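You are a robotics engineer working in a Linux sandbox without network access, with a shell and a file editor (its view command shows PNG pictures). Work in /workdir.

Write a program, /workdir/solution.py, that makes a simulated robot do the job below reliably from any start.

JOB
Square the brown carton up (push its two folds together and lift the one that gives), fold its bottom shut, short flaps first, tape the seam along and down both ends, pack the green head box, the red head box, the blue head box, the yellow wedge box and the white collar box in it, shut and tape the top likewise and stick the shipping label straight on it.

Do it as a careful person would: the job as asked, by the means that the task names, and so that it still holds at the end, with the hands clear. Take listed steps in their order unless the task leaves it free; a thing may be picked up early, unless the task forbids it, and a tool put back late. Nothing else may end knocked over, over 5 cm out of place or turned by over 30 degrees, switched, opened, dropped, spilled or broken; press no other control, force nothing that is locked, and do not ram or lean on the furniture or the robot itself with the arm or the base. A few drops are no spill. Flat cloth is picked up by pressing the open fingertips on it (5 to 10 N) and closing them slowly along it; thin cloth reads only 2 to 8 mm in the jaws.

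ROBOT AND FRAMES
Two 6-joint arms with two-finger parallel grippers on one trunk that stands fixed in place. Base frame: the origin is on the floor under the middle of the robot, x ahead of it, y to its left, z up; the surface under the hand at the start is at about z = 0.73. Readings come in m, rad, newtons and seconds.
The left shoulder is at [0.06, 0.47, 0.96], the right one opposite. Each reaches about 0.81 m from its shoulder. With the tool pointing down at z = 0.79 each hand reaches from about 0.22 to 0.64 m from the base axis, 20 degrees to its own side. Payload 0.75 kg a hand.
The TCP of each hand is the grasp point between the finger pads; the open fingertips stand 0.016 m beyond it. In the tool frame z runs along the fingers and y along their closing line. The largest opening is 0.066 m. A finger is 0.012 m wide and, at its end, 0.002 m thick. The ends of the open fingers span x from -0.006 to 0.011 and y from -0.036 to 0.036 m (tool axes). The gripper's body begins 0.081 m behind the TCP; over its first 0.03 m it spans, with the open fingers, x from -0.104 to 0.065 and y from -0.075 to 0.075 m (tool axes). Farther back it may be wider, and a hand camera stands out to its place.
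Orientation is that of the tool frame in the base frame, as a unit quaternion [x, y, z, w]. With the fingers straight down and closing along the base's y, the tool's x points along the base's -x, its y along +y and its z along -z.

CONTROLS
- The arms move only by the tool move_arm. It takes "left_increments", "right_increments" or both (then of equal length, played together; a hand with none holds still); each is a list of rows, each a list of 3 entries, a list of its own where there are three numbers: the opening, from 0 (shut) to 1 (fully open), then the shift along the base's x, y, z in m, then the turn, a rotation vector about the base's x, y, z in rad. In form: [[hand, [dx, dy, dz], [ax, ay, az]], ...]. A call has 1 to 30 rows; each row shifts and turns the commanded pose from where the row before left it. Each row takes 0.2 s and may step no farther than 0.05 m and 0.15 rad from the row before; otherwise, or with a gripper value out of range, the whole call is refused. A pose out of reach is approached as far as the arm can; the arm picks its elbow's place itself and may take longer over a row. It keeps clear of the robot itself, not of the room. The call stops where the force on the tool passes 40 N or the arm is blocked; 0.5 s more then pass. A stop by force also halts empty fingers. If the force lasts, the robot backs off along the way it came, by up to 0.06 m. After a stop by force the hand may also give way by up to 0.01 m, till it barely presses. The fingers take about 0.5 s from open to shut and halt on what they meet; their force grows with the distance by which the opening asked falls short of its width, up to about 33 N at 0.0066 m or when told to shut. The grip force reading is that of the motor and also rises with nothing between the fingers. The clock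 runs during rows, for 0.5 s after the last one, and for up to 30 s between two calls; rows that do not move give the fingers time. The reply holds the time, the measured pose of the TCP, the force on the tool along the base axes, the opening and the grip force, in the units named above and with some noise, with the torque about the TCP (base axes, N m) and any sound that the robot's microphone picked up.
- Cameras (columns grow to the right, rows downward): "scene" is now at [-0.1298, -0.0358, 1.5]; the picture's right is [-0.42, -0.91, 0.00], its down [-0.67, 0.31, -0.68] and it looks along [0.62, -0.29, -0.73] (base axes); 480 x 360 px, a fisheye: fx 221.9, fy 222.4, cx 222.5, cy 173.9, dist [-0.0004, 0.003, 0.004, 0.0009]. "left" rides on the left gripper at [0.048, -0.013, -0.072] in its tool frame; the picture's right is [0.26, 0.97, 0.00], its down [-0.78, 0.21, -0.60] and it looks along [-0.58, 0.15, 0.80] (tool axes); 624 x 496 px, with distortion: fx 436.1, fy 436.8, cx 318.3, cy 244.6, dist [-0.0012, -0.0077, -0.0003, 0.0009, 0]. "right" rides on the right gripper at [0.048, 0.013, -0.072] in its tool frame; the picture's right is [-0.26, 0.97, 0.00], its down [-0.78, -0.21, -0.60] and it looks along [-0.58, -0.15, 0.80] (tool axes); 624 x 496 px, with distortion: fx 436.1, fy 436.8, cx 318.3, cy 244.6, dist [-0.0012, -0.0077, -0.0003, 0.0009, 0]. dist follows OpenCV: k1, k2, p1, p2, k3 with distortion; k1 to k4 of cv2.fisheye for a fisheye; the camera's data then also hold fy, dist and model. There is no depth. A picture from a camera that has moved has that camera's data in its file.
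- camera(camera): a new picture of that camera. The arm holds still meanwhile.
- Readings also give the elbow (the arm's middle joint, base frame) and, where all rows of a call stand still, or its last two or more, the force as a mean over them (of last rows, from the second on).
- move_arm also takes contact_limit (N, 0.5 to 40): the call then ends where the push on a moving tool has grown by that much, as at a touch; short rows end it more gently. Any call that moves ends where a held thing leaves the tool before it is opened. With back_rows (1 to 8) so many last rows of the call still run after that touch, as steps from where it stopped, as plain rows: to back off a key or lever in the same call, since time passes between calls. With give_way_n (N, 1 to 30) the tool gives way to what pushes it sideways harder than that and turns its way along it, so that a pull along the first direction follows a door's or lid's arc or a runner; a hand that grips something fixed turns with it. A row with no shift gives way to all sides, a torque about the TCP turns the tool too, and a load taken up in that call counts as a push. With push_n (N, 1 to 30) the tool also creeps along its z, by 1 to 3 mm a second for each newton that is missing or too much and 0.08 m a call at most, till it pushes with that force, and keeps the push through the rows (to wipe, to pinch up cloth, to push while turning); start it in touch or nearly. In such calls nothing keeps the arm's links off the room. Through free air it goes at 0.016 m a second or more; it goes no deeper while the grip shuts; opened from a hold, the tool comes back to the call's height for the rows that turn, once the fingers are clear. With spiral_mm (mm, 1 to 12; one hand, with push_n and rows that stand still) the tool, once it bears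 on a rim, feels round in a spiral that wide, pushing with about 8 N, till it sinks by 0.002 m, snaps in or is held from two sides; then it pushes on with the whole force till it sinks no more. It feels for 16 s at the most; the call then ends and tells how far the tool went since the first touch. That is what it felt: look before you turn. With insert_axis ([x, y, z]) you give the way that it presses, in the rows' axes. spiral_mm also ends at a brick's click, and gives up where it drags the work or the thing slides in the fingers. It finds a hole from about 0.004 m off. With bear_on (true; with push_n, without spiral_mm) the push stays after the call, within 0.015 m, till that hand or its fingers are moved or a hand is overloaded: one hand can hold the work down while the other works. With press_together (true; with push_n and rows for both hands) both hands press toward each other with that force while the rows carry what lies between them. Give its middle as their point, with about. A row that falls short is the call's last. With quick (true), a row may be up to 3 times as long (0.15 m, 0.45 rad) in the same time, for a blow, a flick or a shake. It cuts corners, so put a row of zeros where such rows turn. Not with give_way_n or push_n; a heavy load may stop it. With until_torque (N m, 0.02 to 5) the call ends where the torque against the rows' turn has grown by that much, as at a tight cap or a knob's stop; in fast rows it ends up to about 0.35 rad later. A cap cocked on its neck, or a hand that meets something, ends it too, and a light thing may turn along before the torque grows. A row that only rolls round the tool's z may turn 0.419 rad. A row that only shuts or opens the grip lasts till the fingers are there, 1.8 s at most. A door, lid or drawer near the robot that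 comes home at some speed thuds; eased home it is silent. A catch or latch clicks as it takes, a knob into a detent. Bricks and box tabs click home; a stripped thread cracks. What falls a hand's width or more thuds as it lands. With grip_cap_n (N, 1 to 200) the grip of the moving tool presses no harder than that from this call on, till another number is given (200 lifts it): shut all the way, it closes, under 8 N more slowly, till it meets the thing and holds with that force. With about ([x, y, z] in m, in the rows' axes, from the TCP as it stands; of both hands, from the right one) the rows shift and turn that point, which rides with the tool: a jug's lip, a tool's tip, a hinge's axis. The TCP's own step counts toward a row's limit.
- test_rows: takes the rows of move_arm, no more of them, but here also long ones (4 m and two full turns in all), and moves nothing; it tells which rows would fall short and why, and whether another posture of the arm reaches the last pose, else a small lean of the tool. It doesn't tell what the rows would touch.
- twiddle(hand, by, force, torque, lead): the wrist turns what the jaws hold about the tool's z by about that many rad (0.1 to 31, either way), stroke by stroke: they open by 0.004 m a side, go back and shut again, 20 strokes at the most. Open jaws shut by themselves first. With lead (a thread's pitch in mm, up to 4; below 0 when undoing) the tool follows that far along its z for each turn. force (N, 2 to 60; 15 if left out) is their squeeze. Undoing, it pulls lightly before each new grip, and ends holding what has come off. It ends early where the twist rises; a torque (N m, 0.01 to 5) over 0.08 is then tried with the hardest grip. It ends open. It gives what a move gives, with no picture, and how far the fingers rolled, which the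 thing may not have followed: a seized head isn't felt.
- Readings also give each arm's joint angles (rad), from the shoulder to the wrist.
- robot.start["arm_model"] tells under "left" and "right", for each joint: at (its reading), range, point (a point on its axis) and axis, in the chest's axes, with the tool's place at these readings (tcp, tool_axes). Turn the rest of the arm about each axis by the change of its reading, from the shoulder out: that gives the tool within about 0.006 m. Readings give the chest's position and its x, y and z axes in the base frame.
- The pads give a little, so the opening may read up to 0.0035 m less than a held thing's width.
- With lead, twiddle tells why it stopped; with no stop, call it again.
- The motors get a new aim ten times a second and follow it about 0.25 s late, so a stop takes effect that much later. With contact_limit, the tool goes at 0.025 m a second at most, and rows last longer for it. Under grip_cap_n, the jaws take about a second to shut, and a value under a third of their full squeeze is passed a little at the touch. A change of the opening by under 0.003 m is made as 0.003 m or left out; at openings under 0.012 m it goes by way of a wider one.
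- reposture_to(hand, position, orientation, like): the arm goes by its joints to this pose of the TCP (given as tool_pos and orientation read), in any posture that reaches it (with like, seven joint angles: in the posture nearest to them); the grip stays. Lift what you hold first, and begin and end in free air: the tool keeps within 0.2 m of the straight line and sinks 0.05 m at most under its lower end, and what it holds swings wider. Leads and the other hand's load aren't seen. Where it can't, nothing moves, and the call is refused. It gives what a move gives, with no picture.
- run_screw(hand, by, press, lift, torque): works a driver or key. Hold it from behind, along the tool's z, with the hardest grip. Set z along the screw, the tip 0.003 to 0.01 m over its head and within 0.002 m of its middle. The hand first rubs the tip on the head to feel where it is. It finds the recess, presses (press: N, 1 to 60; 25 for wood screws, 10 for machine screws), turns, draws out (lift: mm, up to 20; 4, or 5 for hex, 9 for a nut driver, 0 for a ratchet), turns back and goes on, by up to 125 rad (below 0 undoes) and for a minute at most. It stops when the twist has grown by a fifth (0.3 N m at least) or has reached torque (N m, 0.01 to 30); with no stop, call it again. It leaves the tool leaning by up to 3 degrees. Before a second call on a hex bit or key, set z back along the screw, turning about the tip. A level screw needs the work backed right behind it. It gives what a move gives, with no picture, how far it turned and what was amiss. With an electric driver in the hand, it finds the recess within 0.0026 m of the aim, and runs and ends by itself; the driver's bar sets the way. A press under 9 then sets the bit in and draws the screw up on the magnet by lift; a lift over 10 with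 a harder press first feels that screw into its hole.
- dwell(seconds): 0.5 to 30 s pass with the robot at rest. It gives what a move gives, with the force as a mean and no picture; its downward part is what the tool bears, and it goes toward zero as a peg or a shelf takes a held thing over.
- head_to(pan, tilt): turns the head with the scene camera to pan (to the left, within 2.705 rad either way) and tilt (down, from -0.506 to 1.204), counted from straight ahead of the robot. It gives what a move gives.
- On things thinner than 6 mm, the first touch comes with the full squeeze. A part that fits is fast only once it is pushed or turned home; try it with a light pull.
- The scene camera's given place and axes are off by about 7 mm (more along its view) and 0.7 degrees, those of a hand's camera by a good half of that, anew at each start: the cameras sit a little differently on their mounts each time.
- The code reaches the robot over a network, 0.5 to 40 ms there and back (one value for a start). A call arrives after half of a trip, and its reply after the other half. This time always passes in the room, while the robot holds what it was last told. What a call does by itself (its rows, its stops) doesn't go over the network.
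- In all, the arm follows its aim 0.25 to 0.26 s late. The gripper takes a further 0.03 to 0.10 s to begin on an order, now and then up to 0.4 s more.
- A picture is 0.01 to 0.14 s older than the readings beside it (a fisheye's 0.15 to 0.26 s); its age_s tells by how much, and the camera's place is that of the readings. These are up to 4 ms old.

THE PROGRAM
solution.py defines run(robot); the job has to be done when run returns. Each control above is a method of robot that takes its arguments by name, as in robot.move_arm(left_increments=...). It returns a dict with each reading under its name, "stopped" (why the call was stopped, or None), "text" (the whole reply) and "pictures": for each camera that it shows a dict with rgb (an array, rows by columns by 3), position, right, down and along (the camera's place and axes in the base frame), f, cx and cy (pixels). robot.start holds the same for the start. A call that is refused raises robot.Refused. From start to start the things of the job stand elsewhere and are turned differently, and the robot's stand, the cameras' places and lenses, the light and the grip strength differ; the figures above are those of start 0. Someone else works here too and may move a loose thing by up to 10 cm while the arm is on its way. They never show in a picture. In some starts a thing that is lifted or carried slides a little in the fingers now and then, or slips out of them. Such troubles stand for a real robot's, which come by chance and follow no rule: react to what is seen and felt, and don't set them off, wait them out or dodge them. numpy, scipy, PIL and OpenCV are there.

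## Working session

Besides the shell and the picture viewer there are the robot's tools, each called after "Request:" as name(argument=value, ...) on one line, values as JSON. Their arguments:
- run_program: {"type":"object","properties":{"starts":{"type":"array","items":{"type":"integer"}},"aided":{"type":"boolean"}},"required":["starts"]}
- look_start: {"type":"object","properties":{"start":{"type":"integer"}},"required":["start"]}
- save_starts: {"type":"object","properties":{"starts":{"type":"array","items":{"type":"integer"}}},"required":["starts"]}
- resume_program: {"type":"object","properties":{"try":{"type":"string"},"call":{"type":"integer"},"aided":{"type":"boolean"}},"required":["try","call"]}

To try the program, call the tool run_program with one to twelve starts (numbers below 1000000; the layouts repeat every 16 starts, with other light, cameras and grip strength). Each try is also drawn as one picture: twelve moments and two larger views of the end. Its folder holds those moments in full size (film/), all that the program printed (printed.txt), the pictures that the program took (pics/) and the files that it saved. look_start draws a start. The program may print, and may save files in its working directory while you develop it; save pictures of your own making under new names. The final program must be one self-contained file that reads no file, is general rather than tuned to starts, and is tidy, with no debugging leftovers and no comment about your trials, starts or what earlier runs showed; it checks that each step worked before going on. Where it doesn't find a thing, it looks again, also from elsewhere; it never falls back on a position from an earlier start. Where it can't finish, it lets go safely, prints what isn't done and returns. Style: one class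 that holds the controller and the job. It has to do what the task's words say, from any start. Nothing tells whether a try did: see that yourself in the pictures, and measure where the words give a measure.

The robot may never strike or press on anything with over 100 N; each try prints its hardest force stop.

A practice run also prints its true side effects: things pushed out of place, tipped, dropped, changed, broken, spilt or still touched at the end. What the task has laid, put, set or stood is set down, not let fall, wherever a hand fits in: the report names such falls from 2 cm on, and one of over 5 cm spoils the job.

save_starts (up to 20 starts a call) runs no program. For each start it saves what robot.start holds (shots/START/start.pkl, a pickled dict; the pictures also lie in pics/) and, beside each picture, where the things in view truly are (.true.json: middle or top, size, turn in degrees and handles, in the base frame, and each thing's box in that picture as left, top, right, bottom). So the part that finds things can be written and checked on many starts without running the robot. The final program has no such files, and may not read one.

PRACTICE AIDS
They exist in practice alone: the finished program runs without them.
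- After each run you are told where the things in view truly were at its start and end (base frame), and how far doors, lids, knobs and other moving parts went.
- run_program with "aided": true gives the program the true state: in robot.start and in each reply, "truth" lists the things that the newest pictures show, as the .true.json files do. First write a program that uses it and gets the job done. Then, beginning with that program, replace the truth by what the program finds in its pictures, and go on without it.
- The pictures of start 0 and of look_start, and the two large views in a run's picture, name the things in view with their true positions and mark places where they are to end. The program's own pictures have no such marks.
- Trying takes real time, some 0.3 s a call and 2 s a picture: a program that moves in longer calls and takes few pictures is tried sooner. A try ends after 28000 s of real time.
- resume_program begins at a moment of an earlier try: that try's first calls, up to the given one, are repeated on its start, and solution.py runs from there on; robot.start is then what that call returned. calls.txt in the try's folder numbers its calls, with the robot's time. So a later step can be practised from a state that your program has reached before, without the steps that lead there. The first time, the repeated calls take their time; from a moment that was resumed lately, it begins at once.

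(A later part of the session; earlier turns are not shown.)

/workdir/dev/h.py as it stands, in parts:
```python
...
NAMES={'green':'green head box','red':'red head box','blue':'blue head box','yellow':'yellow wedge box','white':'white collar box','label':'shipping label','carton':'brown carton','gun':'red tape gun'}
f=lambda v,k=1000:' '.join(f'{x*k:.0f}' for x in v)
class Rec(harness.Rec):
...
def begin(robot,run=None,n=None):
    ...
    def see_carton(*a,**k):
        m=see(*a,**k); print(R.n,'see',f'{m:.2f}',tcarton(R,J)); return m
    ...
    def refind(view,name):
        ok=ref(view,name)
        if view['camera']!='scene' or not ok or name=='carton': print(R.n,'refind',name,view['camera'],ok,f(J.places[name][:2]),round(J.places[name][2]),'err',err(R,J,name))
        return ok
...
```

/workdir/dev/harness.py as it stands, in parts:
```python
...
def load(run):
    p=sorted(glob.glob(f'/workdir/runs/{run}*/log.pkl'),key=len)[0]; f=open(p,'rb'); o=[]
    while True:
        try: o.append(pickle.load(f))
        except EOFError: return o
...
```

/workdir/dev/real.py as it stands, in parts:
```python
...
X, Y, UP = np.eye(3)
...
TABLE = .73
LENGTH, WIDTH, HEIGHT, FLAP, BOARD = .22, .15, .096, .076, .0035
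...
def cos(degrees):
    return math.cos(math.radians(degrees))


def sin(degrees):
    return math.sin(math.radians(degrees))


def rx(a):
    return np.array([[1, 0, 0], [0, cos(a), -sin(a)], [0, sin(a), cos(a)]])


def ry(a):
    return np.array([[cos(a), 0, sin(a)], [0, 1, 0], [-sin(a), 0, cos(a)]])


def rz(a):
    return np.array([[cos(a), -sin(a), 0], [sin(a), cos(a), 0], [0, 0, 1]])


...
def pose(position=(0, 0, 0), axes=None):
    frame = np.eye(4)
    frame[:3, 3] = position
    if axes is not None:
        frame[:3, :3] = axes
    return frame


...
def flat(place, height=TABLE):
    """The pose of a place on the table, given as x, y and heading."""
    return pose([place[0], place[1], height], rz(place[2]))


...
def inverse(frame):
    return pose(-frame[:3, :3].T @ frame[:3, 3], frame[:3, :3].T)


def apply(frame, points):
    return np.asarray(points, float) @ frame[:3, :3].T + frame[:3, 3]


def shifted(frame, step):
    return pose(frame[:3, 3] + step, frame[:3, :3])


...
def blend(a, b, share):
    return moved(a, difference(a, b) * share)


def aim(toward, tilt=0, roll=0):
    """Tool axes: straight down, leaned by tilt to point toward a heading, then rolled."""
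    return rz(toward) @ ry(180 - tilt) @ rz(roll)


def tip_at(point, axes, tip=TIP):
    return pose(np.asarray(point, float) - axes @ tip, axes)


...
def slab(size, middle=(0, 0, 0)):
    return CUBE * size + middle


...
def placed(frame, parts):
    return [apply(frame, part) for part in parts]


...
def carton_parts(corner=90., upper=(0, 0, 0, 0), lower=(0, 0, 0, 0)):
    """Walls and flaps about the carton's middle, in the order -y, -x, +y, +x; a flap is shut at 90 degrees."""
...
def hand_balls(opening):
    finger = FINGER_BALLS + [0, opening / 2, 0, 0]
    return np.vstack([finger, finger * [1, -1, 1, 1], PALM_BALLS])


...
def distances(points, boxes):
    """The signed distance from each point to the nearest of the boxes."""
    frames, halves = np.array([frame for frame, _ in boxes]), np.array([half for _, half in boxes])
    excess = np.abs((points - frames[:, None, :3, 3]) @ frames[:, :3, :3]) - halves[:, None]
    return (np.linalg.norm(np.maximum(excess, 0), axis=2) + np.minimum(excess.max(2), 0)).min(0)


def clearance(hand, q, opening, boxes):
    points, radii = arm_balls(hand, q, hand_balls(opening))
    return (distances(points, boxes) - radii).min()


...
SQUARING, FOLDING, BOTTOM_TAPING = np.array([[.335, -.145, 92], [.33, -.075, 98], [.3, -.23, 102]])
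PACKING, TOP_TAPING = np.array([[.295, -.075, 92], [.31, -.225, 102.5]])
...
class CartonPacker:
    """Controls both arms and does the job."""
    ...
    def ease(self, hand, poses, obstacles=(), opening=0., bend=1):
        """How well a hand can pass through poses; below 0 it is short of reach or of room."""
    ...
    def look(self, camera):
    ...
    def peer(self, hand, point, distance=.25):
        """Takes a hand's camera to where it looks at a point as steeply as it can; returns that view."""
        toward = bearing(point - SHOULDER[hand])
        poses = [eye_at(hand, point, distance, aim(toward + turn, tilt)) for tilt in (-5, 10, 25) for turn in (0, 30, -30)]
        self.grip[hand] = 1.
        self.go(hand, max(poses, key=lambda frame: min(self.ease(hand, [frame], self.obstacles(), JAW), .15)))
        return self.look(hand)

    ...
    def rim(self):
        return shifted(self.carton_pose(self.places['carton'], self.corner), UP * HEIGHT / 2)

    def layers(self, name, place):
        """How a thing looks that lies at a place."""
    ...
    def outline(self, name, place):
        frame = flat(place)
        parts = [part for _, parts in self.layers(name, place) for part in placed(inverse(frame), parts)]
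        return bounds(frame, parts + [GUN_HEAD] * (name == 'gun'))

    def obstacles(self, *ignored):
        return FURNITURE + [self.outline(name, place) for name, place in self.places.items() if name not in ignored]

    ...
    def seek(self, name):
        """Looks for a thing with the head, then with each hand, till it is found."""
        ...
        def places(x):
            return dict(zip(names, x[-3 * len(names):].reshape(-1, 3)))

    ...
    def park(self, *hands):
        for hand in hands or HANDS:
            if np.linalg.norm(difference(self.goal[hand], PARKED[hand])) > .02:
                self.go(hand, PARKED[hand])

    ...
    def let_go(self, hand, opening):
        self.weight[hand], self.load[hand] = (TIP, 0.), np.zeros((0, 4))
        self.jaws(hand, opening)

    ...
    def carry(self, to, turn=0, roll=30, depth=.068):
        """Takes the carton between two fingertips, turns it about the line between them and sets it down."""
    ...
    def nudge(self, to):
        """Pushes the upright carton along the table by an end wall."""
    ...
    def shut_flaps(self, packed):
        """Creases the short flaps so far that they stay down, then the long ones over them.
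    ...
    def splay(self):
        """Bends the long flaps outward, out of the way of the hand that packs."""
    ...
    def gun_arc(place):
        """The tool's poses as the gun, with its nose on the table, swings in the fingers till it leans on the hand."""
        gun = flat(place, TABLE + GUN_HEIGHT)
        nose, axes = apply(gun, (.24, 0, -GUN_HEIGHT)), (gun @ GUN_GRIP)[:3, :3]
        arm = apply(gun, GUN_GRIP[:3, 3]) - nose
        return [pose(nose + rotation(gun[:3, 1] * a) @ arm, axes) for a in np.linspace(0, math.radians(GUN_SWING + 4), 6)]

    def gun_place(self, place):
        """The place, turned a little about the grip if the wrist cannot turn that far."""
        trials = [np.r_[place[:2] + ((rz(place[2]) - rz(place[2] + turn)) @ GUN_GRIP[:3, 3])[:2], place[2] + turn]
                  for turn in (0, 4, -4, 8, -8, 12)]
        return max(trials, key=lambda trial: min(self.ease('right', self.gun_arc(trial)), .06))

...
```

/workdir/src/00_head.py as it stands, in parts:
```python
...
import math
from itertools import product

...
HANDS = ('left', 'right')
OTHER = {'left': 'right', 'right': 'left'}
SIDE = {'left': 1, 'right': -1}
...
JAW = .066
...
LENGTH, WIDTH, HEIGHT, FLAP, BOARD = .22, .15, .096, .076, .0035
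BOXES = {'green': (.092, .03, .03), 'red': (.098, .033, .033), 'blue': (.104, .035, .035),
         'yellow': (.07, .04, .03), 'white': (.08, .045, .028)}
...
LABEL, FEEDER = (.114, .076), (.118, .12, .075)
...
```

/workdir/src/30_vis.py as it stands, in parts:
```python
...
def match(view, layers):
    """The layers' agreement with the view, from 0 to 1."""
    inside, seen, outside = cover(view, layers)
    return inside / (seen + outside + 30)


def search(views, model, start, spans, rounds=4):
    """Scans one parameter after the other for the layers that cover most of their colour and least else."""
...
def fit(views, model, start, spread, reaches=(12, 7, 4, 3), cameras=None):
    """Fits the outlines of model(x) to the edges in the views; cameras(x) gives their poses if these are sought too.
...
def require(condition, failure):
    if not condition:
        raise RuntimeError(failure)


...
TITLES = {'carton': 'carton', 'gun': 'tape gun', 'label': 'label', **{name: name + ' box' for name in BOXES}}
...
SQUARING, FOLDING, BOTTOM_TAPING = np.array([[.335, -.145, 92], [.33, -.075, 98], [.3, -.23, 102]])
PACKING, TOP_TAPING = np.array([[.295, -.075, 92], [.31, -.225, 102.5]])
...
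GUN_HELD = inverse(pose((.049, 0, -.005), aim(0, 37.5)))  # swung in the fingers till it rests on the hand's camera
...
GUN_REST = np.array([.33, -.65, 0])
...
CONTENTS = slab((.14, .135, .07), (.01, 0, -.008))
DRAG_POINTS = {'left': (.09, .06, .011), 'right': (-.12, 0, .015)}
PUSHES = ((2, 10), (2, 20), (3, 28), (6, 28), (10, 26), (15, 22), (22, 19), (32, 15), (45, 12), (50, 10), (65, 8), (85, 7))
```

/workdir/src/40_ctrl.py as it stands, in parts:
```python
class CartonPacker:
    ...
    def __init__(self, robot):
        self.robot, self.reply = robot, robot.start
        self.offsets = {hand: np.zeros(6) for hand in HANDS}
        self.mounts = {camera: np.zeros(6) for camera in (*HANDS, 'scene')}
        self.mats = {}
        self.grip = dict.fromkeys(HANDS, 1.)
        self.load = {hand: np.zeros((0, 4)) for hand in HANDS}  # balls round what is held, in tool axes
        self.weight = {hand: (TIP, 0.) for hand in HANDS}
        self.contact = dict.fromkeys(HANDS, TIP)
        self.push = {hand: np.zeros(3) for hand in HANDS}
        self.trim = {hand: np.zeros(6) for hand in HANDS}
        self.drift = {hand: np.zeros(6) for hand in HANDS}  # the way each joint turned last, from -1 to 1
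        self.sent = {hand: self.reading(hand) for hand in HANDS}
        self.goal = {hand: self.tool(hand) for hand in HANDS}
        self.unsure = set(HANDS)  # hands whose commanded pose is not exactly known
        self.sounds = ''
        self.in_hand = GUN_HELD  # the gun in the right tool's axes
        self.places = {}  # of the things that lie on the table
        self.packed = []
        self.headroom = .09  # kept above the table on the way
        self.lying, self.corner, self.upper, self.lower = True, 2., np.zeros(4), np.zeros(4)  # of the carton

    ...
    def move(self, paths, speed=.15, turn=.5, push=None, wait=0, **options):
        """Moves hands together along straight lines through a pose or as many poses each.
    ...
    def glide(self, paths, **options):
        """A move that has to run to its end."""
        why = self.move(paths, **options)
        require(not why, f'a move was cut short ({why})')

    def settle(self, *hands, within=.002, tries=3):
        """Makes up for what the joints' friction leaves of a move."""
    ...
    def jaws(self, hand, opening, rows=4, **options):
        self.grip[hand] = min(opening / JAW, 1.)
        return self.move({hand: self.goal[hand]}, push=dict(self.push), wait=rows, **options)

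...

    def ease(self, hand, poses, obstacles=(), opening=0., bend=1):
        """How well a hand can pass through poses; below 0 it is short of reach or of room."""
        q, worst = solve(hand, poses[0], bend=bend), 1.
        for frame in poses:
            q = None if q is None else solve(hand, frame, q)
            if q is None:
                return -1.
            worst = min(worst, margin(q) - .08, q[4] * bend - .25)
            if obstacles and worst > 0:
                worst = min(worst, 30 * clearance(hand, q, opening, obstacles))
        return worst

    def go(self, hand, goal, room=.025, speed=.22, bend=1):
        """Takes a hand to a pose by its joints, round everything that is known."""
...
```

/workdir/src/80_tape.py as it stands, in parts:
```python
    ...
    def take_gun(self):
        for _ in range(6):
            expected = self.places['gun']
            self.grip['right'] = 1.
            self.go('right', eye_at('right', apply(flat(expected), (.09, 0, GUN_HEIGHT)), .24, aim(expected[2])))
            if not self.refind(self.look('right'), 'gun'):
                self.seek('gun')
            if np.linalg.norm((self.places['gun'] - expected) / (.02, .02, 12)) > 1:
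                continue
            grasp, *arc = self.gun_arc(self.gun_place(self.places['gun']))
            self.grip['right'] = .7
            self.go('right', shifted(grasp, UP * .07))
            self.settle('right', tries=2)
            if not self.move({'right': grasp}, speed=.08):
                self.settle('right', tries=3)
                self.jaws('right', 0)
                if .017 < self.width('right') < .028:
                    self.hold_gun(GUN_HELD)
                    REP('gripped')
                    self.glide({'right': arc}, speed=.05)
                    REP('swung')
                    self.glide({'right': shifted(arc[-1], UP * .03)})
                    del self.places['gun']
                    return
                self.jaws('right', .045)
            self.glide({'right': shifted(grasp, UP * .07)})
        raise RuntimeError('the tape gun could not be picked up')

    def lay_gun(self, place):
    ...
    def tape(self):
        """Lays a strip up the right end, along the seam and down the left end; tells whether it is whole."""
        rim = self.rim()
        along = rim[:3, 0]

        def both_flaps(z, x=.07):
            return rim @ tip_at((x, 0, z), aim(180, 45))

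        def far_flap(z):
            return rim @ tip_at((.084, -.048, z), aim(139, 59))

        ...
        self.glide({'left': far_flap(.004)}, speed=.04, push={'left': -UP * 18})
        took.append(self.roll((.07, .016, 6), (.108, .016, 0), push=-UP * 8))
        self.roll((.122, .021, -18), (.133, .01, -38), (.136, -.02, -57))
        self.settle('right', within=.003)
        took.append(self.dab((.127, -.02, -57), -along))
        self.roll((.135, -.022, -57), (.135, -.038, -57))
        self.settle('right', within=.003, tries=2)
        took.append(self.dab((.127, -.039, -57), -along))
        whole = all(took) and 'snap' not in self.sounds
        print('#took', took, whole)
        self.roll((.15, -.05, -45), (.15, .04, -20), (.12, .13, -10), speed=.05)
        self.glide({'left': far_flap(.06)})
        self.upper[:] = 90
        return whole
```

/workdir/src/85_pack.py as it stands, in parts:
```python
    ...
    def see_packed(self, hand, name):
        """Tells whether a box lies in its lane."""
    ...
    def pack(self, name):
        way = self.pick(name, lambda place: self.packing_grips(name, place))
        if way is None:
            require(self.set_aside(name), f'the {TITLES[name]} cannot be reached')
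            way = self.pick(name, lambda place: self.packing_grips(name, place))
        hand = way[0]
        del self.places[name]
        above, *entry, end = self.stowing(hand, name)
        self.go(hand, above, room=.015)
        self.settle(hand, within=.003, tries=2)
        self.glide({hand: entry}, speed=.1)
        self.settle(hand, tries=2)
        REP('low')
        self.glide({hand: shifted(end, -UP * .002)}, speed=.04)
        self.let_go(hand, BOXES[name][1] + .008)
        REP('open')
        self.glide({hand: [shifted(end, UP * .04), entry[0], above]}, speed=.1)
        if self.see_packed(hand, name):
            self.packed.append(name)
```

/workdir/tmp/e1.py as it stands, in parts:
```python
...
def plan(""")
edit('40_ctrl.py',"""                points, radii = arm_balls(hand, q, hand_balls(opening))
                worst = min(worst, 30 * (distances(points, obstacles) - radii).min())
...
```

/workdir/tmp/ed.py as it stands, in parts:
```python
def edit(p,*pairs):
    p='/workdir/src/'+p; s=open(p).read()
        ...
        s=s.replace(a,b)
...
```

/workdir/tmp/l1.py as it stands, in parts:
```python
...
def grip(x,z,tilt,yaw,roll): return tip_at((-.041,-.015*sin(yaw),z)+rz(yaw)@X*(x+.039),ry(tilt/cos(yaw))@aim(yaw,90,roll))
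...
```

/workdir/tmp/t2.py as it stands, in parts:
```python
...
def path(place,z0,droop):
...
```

```bash
cd /workdir && cat > tmp/k1.py <<'E'
import sys,json; sys.path.insert(0,'/workdir/dev')
from h import *
P={}
for d in sorted(glob.glob('/workdir/runs/*')):
    s=int(d.split('start')[1])%16; pl=P.setdefault(s,{})
    if len(pl)==8 or not os.path.exists(d+'/log.pkl'): continue
    try:
        for n,name,kw,r in load(os.path.basename(d)):
            if n>40: break
            for t in r.get('truth',[]):
                for k,nm in NAMES.items():
                    if t['name']==nm and k not in pl: pl[k]=np.r_[(t['handles'][0] if k=='gun' else t['centre'])[:2],t['yaw']+{'carton':180,'label':90}.get(k,0)]
    except Exception as e: pass
pickle.dump(P,open('/workdir/tmp/layouts.pkl','wb'))
class D: start=pickle.load(open('/workdir/shots/0/start.pkl','rb'))
J=CartonPacker(D); J.lying=False
def finger(frame,roll): return frame@tip_at(-X*(LENGTH/2+.0045),aim(0,82,roll))
for s in sorted(P):
    if 'gun' not in P[s]: print(s,list(P[s])); continue
    g=P[s]['gun']; ob=[J.outline('gun',g)]; out=[]
    corners=np.vstack(carton_parts(90,(90,)*4,(0,)*4))+UP*.02
    c=[]
    for sh in np.linspace(0,1,19):
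        low=(corners@rx(-180*sh)[2]).min(); fr=flat(BOTTOM_TAPING+sh*(PACKING-BOTTOM_TAPING),TABLE-low+.025*(0<sh<1)); T=finger(fr,195-180*sh)
        b=hand_balls(0); c.append((distances(apply(T,b[:,:3]),ob)-b[:,3]).min())
    T=finger(flat(BOTTOM_TAPING,.834)@pose(-X*.04),30); c2=(distances(apply(T,b[:,:3]),ob)-b[:,3]).min()
    print(s,len(P[s]),f(g[:2]),round(g[2]),'flip',round(min(c)*1000),'carry',round(c2*1000),'ease',round(J.ease('right',J.gun_arc(J.gun_place(g))),2),round(J.gun_place(g)[2]-g[2]))
E
python3 tmp/k1.py
```

```text
0 8 320 -584 10 flip -12 carry 2 ease 0.09 0
1 8 302 -529 2 flip -55 carry -5 ease 0.02 12
2 8 341 -662 22 flip 29 carry 34 ease 0.25 0
3 8 347 -628 -8 flip 28 carry 34 ease 0.16 0
4 8 360 -709 22 flip 51 carry 38 ease 0.35 0
5 8 400 -650 17 flip 31 carry 34 ease 0.32 0
6 8 340 -686 5 flip 44 carry 35 ease 0.25 0
7 8 312 -588 -4 flip -4 carry 11 ease 0.06 0
8 8 336 -657 20 flip 28 carry 34 ease 0.23 0
9 8 270 -584 10 flip -21 carry -3 ease 0.06 12
10 8 334 -561 -12 flip -35 carry -5 ease 0.07 0
11 8 320 -634 10 flip 28 carry 32 ease 0.15 0
12 8 320 -584 10 flip -12 carry 2 ease 0.09 0
13 8 320 -534 10 flip -55 carry -5 ease 0.06 8
14 8 360 -727 29 flip 55 carry 40 ease 0.4 0
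15 8 324 -538 9 flip -55 carry -5 ease 0.06 4
```

```bash
cd /workdir && cat > src/90_label.py <<'E'

    # The label. Its x leads away from the loose end, which is pinched with the jaws one above the other.

    @staticmethod
    def pinches(label, yaw, roll, stops):
        """Tool poses for a label's pose; a stop tells how far back and up the pinch is, and how it is pitched."""
        return [label @ tip_at((-.04 - back, -.015 * sin(yaw), up), ry(pitch / cos(yaw)) @ aim(yaw, 90, roll))
                for back, up, pitch in stops]

    def label_ways(self, place, carton):
        """Ways to take the label and to lay it on a flap of the carton, the least oblique first."""
        top, standing = flat(carton, self.rim()[2, 3]), [self.outline('carton', carton)]
        others = self.obstacles('carton', 'label')
        for yaw, hand, pitch, roll in product((0, 10, -10, 20, -20, 30, -30, 40, -40), HANDS[::-1], (14, 20), (90, -90)):
            taking = self.pinches(flat(place, TABLE + FEEDER[2]), yaw, roll, [(*stop, pitch) for stop in PEELING])
            if self.ease(hand, taking, others + standing, .03, room=.006) > .03:
                for turn, side in product((0, 180), (-1, 1)):
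                    seat = pose(Y * side * .034, rz(turn))
                    laying = self.pinches(top @ seat, yaw, roll, LAYING)
                    if self.ease(hand, laying, others + [self.outline('label', place)], .01, room=.006) > .03:
                        yield hand, yaw, roll, taking, seat

    def make_way_for_label(self):
        """Pushes the carton aside if it keeps both hands from the label; returns a way to take that."""
        for _ in range(3):
            carton = self.places['carton']
            trials = [np.r_[apply(flat(carton), -X * shift)[:2], carton[2]] for shift in (0, .07, .11, .15)]
            ways = [next(self.label_ways(self.places['label'], trial), None) for trial in trials]
            require(any(ways), 'the label cannot be reached')
            best = min(range(4), key=lambda k: abs(ways[k][1]) + 25 * (k > 0) if ways[k] else 999)
            if best == 0:
                return ways[0]
            self.nudge(trials[best])
        raise RuntimeError('the carton could not be pushed out of the way')

    def see_label(self, seat):
        """How well the label is seen on the carton, and its shift and turn from its seat."""
        def model(x):
            return [('paper', placed(self.rim() @ seat @ flat(x, .002), [slab((*LABEL, .0002))]))]

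        view = self.look('scene')
        x = search([view], model, np.zeros(3), (.02, .02, 15), 3)
        x = fit([view], model, x, (.01, .01, 10))[0]
        print('#label', round(match(view, model(x)), 2), (x * (1000, 1000, 1)).round(1))
        return match(view, model(x)), x

    def take_label(self):
        """Peels the label off the feeder and holds it over the carton; returns the way it is held."""
        for _ in range(4):
            self.park()
            self.seek('label')
            hand = self.make_way_for_label()[0]
            self.park(OTHER[hand])
            self.refind(self.peer(hand, apply(flat(self.places['label']), (-.02, 0, FEEDER[2])), .22), 'label')
            ways = self.label_ways(self.places['label'], self.places['carton'])
            way = next((way for way in ways if way[0] == hand), None)
            if way is None:
                continue
            _, yaw, roll, (before, pinch, *peeling), seat = way
            print('#way', hand, yaw, roll, seat[1, 3], seat[0, 0])
            self.grip[hand] = .5
            self.go(hand, before, room=.012)
            self.settle(hand)
            self.glide({hand: pinch}, speed=.05)
            self.settle(hand, tries=2)
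            self.jaws(hand, 0)
            if not self.move({hand: peeling}, speed=.04):
                label = inverse(self.pinches(pose(), yaw, roll, [(0, 0, 0)])[0])
                self.load[hand] = np.array([[*apply(label, (x, y, -.006 - .2 * (x + .02))), .028])
                                            for x in (-.02, .03) for y in (-.02, .02)])
                self.go(hand, self.pinches(self.rim() @ seat, yaw, roll, LAYING)[0], room=.015)
                if match(self.look('scene'), self.layers('label', self.places['label'])[:1]) < .35:
                    return hand, yaw, roll, seat
            self.let_go(hand, JAW)
        raise RuntimeError('the label could not be taken')

    def lay_label(self):
        """Lays the label on a top flap, and again if it is seen to lie askew; returns the hand and the seat."""
        hand, yaw, roll, seat = self.take_label()
        aimed = self.rim() @ seat
        for attempt in range(3):
            above, *down, out = self.pinches(aimed, yaw, roll, LAYING)
            self.glide({hand: above})
            self.settle(hand, within=.003, tries=2)
            self.glide({hand: down}, speed=.04)
            REP('laid')
            score, off = self.see_label(seat)
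            if score < .5 or attempt == 2 or np.linalg.norm(off / (.02, .008, 3)) < 1:
                break
            self.glide({hand: down[::-1] + [above]}, speed=.04)
            aimed = aimed @ inverse(flat(off, 0))
        self.glide({hand: shifted(down[-1], -UP * .007)}, speed=.03)
        self.let_go(hand, .008)
        self.glide({hand: [shifted(blend(down[-1], out, .6), -UP * .007), out, shifted(out, UP * .06)]}, speed=.04)
        return hand, seat

    def stick_label(self):
        hand, seat = self.lay_label()
        MARK('label laid')
        score, off = self.see_label(seat)
        require(score > .5, 'the label does not lie on the carton')
        label, toward = self.rim() @ seat @ flat(off, 0), self.places['carton'][2] + 90 + 90 * SIDE[hand]

        def fingers(x, up=.001):
            return tip_at(apply(label, (x, 0, up)), aim(toward, 25 + 15 * (hand == 'left')))

        self.grip[hand] = .04 / JAW
        self.go(hand, fingers(0, .04))
        for end in (.05, -.05):
            self.glide({hand: [fingers(0, .015), fingers(0)]}, speed=.06)
            self.glide({hand: fingers(0)}, push={hand: -UP * 9}, wait=2)
            self.glide({hand: fingers(end)}, speed=.025, push={hand: -UP * 9}, wait=2)
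            REP('smoothed')
            self.glide({hand: fingers(end, .02)}, speed=.06)
        self.park()
        self.see_carton(doubt=.006)
        score, off = self.see_label(seat)
        require(score > .5 and abs(off[2]) < 8, 'the label does not lie straight on the carton')
E
cat > src/95_job.py <<'E'

    # The job.

    def seal(self, place=None):
        """Tapes the seam, once more if the strip broke, and lays the gun down at a place or where it came from."""
        self.take_gun()
        MARK('gun')
        taken = 0
        for _ in range(3):
            taken += self.tape()
            if taken >= 2:
                break
        self.park('left')
        self.lay_gun(self.gun_home if place is None else place)
        require(taken, 'the tape did not take')
        require(self.see_carton() > .75, 'the carton is not where it was taped')

    def steps(self):
        def fold_bottom():
            self.carry(FOLDING, 90, 30, HEIGHT / 2)
            MARK('standing')
            self.shut_flaps(packed=False)

        def tape_bottom():
            self.carry(BOTTOM_TAPING)
            MARK('at taping')
            self.seal(GUN_REST)

        def open_top():
            self.carry(PACKING, -180, 195)
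            MARK('flipped')
            self.splay()

        def fold_top():
            self.park()
            self.see_carton()
            self.shut_flaps(packed=True)

        def tape_top():
            self.park('right')
            self.nudge(TOP_TAPING)
            MARK('nudged')
            self.seal()

        return [('finding the things', self.survey), ('clearing the work area', self.clear_work_area),
                ('squaring the carton', self.square), ('folding the bottom shut', fold_bottom),
                ('taping the bottom', tape_bottom), ('standing the carton upright', open_top),
                *[('packing the ' + TITLES[name], partial(self.pack, name)) for name in BOXES],
                ('folding the top shut', fold_top), ('taping the top', tape_top), ('sticking the label on', self.stick_label)]

    def work(self, first=0):
        steps = self.steps()
        for index, (title, step) in list(enumerate(steps))[first:]:
            step()
            MARK(f'step {index} {title}')
        print('The carton is packed, taped and labelled.')


def run(robot):
    CartonPacker(robot).work()
E
cd tmp && python3 - <<'E'
from ed import edit
edit('00_head.py',"from itertools import product","from functools import partial\nfrom itertools import product")
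edit('30_vis.py',"DRAG_POINTS =","""PEELING = ((.045, .002), (0, -.002), (.002, .01), (.009, .025), (.021, .045), (.04, .065), (.05, .095))
LAYING = ((-.024, .1, 18), (-.022, .06, 18), (-.009, .035, 20), (-.001, .012, 24), (.06, .012, 25))
DRAG_POINTS =""")
edit('40_ctrl.py',"def ease(self, hand, poses, obstacles=(), opening=0., bend=1):","def ease(self, hand, poses, obstacles=(), opening=0., bend=1, room=0.):",
"30 * clearance(hand, q, opening, obstacles))","30 * (clearance(hand, q, opening, obstacles) - room))",
"        self.in_hand = GUN_HELD  # the gun in the right tool's axes\n","        self.in_hand = GUN_HELD  # the gun in the right tool's axes\n        self.gun_home = None\n")
edit('80_tape.py',"                    del self.places['gun']\n","                    place = self.places.pop('gun')\n                    self.gun_home = place if self.gun_home is None else self.gun_home\n",
'''tells whether it is whole."""''','''
        Returns 2 if it took everywhere in one piece, 1 if it took everywhere but broke, else 0.
        """''',
"the left end; \n        Returns","the left end.\n\n        Returns",
"whole = all(took) and 'snap' not in self.sounds","whole = all(took) * (2 - ('snap' in self.sounds))")
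edit('85_pack.py',"""        if self.see_packed(hand, name):
            self.packed.append(name)""","""        require(self.see_packed(hand, name), f'the {TITLES[name]} is not to be seen in the carton')
        self.packed.append(name)""")
E
cd /workdir && ./mk.sh && cat > dev/x.py <<'E'
from h import *
def run(robot):
    R,J,mark,rep=begin(robot,'086_start1',493)
    if 'Dry' in str(robot):
        J.see_label=lambda s:(1,np.zeros(3)); real.match=lambda *a:0
        if os.environ.get('S'): P=pickle.load(open('/workdir/tmp/layouts.pkl','rb'))[int(os.environ['S'])]; J.places.update(label=P['label'],gun=P['gun'])
    else:
        ways=J.label_ways; J.label_ways=lambda *a:(w for w in ways(*a) if w[0]=='right' and w[1]>=30)
        J.make_way_for_label=lambda:['right']
    J.stick_label(); t=R.T().get('shipping label'); print(t,t and f(apply(inverse(J.rim()),t['centre']))); J.peer('right',J.rim()[:3,3])
E
for s in $(seq 0 15); do (echo $s $(S=$s python3 dev/dr.py 2>&1 | tail -4 | cut -c1-150)) & [ $((s%4)) = 3 ] && wait; done; nproc
```

```text
1 File "/workdir/dev/real.py", line 1724 self.load[hand] = np.array([[*apply(label, (x, y, -.006 - .2 dev mk.sh mont.py p.sh pics q.sh runs shots solution.py src start0 tmp tools_view.py v.sh z.sh (x + .02))), .028]) ^ SyntaxError: closing parenthesis ')' does not match opening parenthesis '['
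0 File "/workdir/dev/real.py", line 1724 self.load[hand] = np.array([[*apply(label, (x, y, -.006 - .2 dev mk.sh mont.py p.sh pics q.sh runs shots solution.py src start0 tmp tools_view.py v.sh z.sh (x + .02))), .028]) ^ SyntaxError: closing parenthesis ')' does not match opening parenthesis '['
3 File "/workdir/dev/real.py", line 1724 self.load[hand] = np.array([[*apply(label, (x, y, -.006 - .2 dev mk.sh mont.py p.sh pics q.sh runs shots solution.py src start0 tmp tools_view.py v.sh z.sh (x + .02))), .028]) ^ SyntaxError: closing parenthesis ')' does not match opening parenthesis '['
2 File "/workdir/dev/real.py", line 1724 self.load[hand] = np.array([[*apply(label, (x, y, -.006 - .2 dev mk.sh mont.py p.sh pics q.sh runs shots solution.py src start0 tmp tools_view.py v.sh z.sh (x + .02))), .028]) ^ SyntaxError: closing parenthesis ')' does not match opening parenthesis '['
5 File "/workdir/dev/real.py", line 1724 self.load[hand] = np.array([[*apply(label, (x, y, -.006 - .2 dev mk.sh mont.py p.sh pics q.sh runs shots solution.py src start0 tmp tools_view.py v.sh z.sh (x + .02))), .028]) ^ SyntaxError: closing parenthesis ')' does not match opening parenthesis '['
7 File "/workdir/dev/real.py", line 1724 self.load[hand] = np.array([[*apply(label, (x, y, -.006 - .2 dev mk.sh mont.py p.sh pics q.sh runs shots solution.py src start0 tmp tools_view.py v.sh z.sh (x + .02))), .028]) ^ SyntaxError: closing parenthesis ')' does not match opening parenthesis '['
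4 File "/workdir/dev/real.py", line 1724 self.load[hand] = np.array([[*apply(label, (x, y, -.006 - .2 dev mk.sh mont.py p.sh pics q.sh runs shots solution.py src start0 tmp tools_view.py v.sh z.sh (x + .02))), .028]) ^ SyntaxError: closing parenthesis ')' does not match opening parenthesis '['
6 File "/workdir/dev/real.py", line 1724 self.load[hand] = np.array([[*apply(label, (x, y, -.006 - .2 dev mk.sh mont.py p.sh pics q.sh runs shots solution.py src start0 tmp tools_view.py v.sh z.sh (x + .02))), .028]) ^ SyntaxError: closing parenthesis ')' does not match opening parenthesis '['
11 File "/workdir/dev/real.py", line 1724 self.load[hand] = np.array([[*apply(label, (x, y, -.006 - .2 dev mk.sh mont.py p.sh pics q.sh runs shots solution.py src start0 tmp tools_view.py v.sh z.sh (x + .02))), .028]) ^ SyntaxError: closing parenthesis ')' does not match opening parenthesis '['
8 File "/workdir/dev/real.py", line 1724 self.load[hand] = np.array([[*apply(label, (x, y, -.006 - .2 dev mk.sh mont.py p.sh pics q.sh runs shots solution.py src start0 tmp tools_view.py v.sh z.sh (x + .02))), .028]) ^ SyntaxError: closing parenthesis ')' does not match opening parenthesis '['
10 File "/workdir/dev/real.py", line 1724 self.load[hand] = np.array([[*apply(label, (x, y, -.006 - .2 dev mk.sh mont.py p.sh pics q.sh runs shots solution.py src start0 tmp tools_view.py v.sh z.sh (x + .02))), .028]) ^ SyntaxError: closing parenthesis ')' does not match opening parenthesis '['
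9 File "/workdir/dev/real.py", line 1724 self.load[hand] = np.array([[*apply(label, (x, y, -.006 - .2 dev mk.sh mont.py p.sh pics q.sh runs shots solution.py src start0 tmp tools_view.py v.sh z.sh (x + .02))), .028]) ^ SyntaxError: closing parenthesis ')' does not match opening parenthesis '['
13 File "/workdir/dev/real.py", line 1724 self.load[hand] = np.array([[*apply(label, (x, y, -.006 - .2 dev mk.sh mont.py p.sh pics q.sh runs shots solution.py src start0 tmp tools_view.py v.sh z.sh (x + .02))), .028]) ^ SyntaxError: closing parenthesis ')' does not match opening parenthesis '['
14 File "/workdir/dev/real.py", line 1724 self.load[hand] = np.array([[*apply(label, (x, y, -.006 - .2 dev mk.sh mont.py p.sh pics q.sh runs shots solution.py src start0 tmp tools_view.py v.sh z.sh (x + .02))), .028]) ^ SyntaxError: closing parenthesis ')' does not match opening parenthesis '['
15 File "/workdir/dev/real.py", line 1724 self.load[hand] = np.array([[*apply(label, (x, y, -.006 - .2 dev mk.sh mont.py p.sh pics q.sh runs shots solution.py src start0 tmp tools_view.py v.sh z.sh (x + .02))), .028]) ^ SyntaxError: closing parenthesis ')' does not match opening parenthesis '['
12 File "/workdir/dev/real.py", line 1724 self.load[hand] = np.array([[*apply(label, (x, y, -.006 - .2 dev mk.sh mont.py p.sh pics q.sh runs shots solution.py src start0 tmp tools_view.py v.sh z.sh (x + .02))), .028]) ^ SyntaxError: closing parenthesis ')' does not match opening parenthesis '['
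2
```

```bash
cd /workdir; ls; ls src dev; wc -l src/*.py; cat src/90_label.py src/95_job.py
```

```text
dev
mk.sh
mont.py
p.sh
pics
q.sh
runs
shots
solution.py
src
start0
tmp
tools_view.py
v.sh
z.sh
dev:
base.py
dr.py
dry.py
h.py
harness.py
job.py
lay.py
plot.py
real.py
stub.py
vis.py
x.py

src:
00_head.py
10_geom.py
20_kin.py
30_vis.py
40_ctrl.py
50_see.py
60_boxes.py
70_square.py
75_flaps.py
80_tape.py
85_pack.py
90_label.py
95_job.py
   51 src/00_head.py
  170 src/10_geom.py
  132 src/20_kin.py
  255 src/30_vis.py
  229 src/40_ctrl.py
  164 src/50_see.py
  155 src/60_boxes.py
  143 src/70_square.py
  167 src/75_flaps.py
  140 src/80_tape.py
   49 src/85_pack.py
  118 src/90_label.py
   60 src/95_job.py
 1833 total

    # The label. Its x leads away from the loose end, which is pinched with the jaws one above the other.

    @staticmethod
    def pinches(label, yaw, roll, stops):
        """Tool poses for a label's pose; a stop tells how far back and up the pinch is, and how it is pitched."""
        return [label @ tip_at((-.04 - back, -.015 * sin(yaw), up), ry(pitch / cos(yaw)) @ aim(yaw, 90, roll))
                for back, up, pitch in stops]

    def label_ways(self, place, carton):
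        """Ways to take the label and to lay it on a flap of the carton, the least oblique first."""
        top, standing = flat(carton, self.rim()[2, 3]), [self.outline('carton', carton)]
        others = self.obstacles('carton', 'label')
        for yaw, hand, pitch, roll in product((0, 10, -10, 20, -20, 30, -30, 40, -40), HANDS[::-1], (14, 20), (90, -90)):
            taking = self.pinches(flat(place, TABLE + FEEDER[2]), yaw, roll, [(*stop, pitch) for stop in PEELING])
            if self.ease(hand, taking, others + standing, .03, room=.006) > .03:
                for turn, side in product((0, 180), (-1, 1)):
                    seat = pose(Y * side * .034, rz(turn))
                    laying = self.pinches(top @ seat, yaw, roll, LAYING)
                    if self.ease(hand, laying, others + [self.outline('label', place)], .01, room=.006) > .03:
                        yield hand, yaw, roll, taking, seat

    def make_way_for_label(self):
        """Pushes the carton aside if it keeps both hands from the label; returns a way to take that."""
        for _ in range(3):
            carton = self.places['carton']
            trials = [np.r_[apply(flat(carton), -X * shift)[:2], carton[2]] for shift in (0, .07, .11, .15)]
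            ways = [next(self.label_ways(self.places['label'], trial), None) for trial in trials]
            require(any(ways), 'the label cannot be reached')
            best = min(range(4), key=lambda k: abs(ways[k][1]) + 25 * (k > 0) if ways[k] else 999)
            if best == 0:
                return ways[0]
            self.nudge(trials[best])
        raise RuntimeError('the carton could not be pushed out of the way')

    def see_label(self, seat):
        """How well the label is seen on the carton, and its shift and turn from its seat."""
        def model(x):
            return [('paper', placed(self.rim() @ seat @ flat(x, .002), [slab((*LABEL, .0002))]))]

        view = self.look('scene')
        x = search([view], model, np.zeros(3), (.02, .02, 15), 3)
        x = fit([view], model, x, (.01, .01, 10))[0]
        print('#label', round(match(view, model(x)), 2), (x * (1000, 1000, 1)).round(1))
        return match(view, model(x)), x

    def take_label(self):
        """Peels the label off the feeder and holds it over the carton; returns the way it is held."""
        for _ in range(4):
            self.park()
            self.seek('label')
            hand = self.make_way_for_label()[0]
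            self.park(OTHER[hand])
            self.refind(self.peer(hand, apply(flat(self.places['label']), (-.02, 0, FEEDER[2])), .22), 'label')
            ways = self.label_ways(self.places['label'], self.places['carton'])
            way = next((way for way in ways if way[0] == hand), None)
            if way is None:
                continue
            _, yaw, roll, (before, pinch, *peeling), seat = way
            print('#way', hand, yaw, roll, seat[1, 3], seat[0, 0])
            self.grip[hand] = .5
            self.go(hand, before, room=.012)
            self.settle(hand)
            self.glide({hand: pinch}, speed=.05)
            self.settle(hand, tries=2)
            self.jaws(hand, 0)
            if not self.move({hand: peeling}, speed=.04):
                label = inverse(self.pinches(pose(), yaw, roll, [(0, 0, 0)])[0])
                self.load[hand] = np.array([[*apply(label, (x, y, -.006 - .2 * (x + .02))), .028])
                                            for x in (-.02, .03) for y in (-.02, .02)])
                self.go(hand, self.pinches(self.rim() @ seat, yaw, roll, LAYING)[0], room=.015)
                if match(self.look('scene'), self.layers('label', self.places['label'])[:1]) < .35:
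                    return hand, yaw, roll, seat
            self.let_go(hand, JAW)
        raise RuntimeError('the label could not be taken')

    def lay_label(self):
        """Lays the label on a top flap, and again if it is seen to lie askew; returns the hand and the seat."""
        hand, yaw, roll, seat = self.take_label()
        aimed = self.rim() @ seat
        for attempt in range(3):
            above, *down, out = self.pinches(aimed, yaw, roll, LAYING)
            self.glide({hand: above})
            self.settle(hand, within=.003, tries=2)
            self.glide({hand: down}, speed=.04)
            REP('laid')
            score, off = self.see_label(seat)
            if score < .5 or attempt == 2 or np.linalg.norm(off / (.02, .008, 3)) < 1:
                break
            self.glide({hand: down[::-1] + [above]}, speed=.04)
            aimed = aimed @ inverse(flat(off, 0))
        self.glide({hand: shifted(down[-1], -UP * .007)}, speed=.03)
        self.let_go(hand, .008)
        self.glide({hand: [shifted(blend(down[-1], out, .6), -UP * .007), out, shifted(out, UP * .06)]}, speed=.04)
        return hand, seat

    def stick_label(self):
        hand, seat = self.lay_label()
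        MARK('label laid')
        score, off = self.see_label(seat)
        require(score > .5, 'the label does not lie on the carton')
        label, toward = self.rim() @ seat @ flat(off, 0), self.places['carton'][2] + 90 + 90 * SIDE[hand]

        def fingers(x, up=.001):
            return tip_at(apply(label, (x, 0, up)), aim(toward, 25 + 15 * (hand == 'left')))

        self.grip[hand] = .04 / JAW
        self.go(hand, fingers(0, .04))
        for end in (.05, -.05):
            self.glide({hand: [fingers(0, .015), fingers(0)]}, speed=.06)
            self.glide({hand: fingers(0)}, push={hand: -UP * 9}, wait=2)
            self.glide({hand: fingers(end)}, speed=.025, push={hand: -UP * 9}, wait=2)
            REP('smoothed')
            self.glide({hand: fingers(end, .02)}, speed=.06)
        self.park()
        self.see_carton(doubt=.006)
        score, off = self.see_label(seat)
        require(score > .5 and abs(off[2]) < 8, 'the label does not lie straight on the carton')

    # The job.

    def seal(self, place=None):
        """Tapes the seam, once more if the strip broke, and lays the gun down at a place or where it came from."""
        self.take_gun()
        MARK('gun')
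        taken = 0
        for _ in range(3):
            taken += self.tape()
            if taken >= 2:
                break
        self.park('left')
        self.lay_gun(self.gun_home if place is None else place)
        require(taken, 'the tape did not take')
        require(self.see_carton() > .75, 'the carton is not where it was taped')

    def steps(self):
        def fold_bottom():
            self.carry(FOLDING, 90, 30, HEIGHT / 2)
            MARK('standing')
            self.shut_flaps(packed=False)

        def tape_bottom():
            self.carry(BOTTOM_TAPING)
            MARK('at taping')
            self.seal(GUN_REST)

        def open_top():
            self.carry(PACKING, -180, 195)
            MARK('flipped')
            self.splay()

        def fold_top():
            self.park()
            self.see_carton()
            self.shut_flaps(packed=True)

        def tape_top():
            self.park('right')
            self.nudge(TOP_TAPING)
            MARK('nudged')
            self.seal()

        return [('finding the things', self.survey), ('clearing the work area', self.clear_work_area),
                ('squaring the carton', self.square), ('folding the bottom shut', fold_bottom),
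                ('taping the bottom', tape_bottom), ('standing the carton upright', open_top),
                *[('packing the ' + TITLES[name], partial(self.pack, name)) for name in BOXES],
                ('folding the top shut', fold_top), ('taping the top', tape_top), ('sticking the label on', self.stick_label)]

    def work(self, first=0):
        steps = self.steps()
        for index, (title, step) in list(enumerate(steps))[first:]:
            step()
            MARK(f'step {index} {title}')
        print('The carton is packed, taped and labelled.')


def run(robot):
    CartonPacker(robot).work()
```

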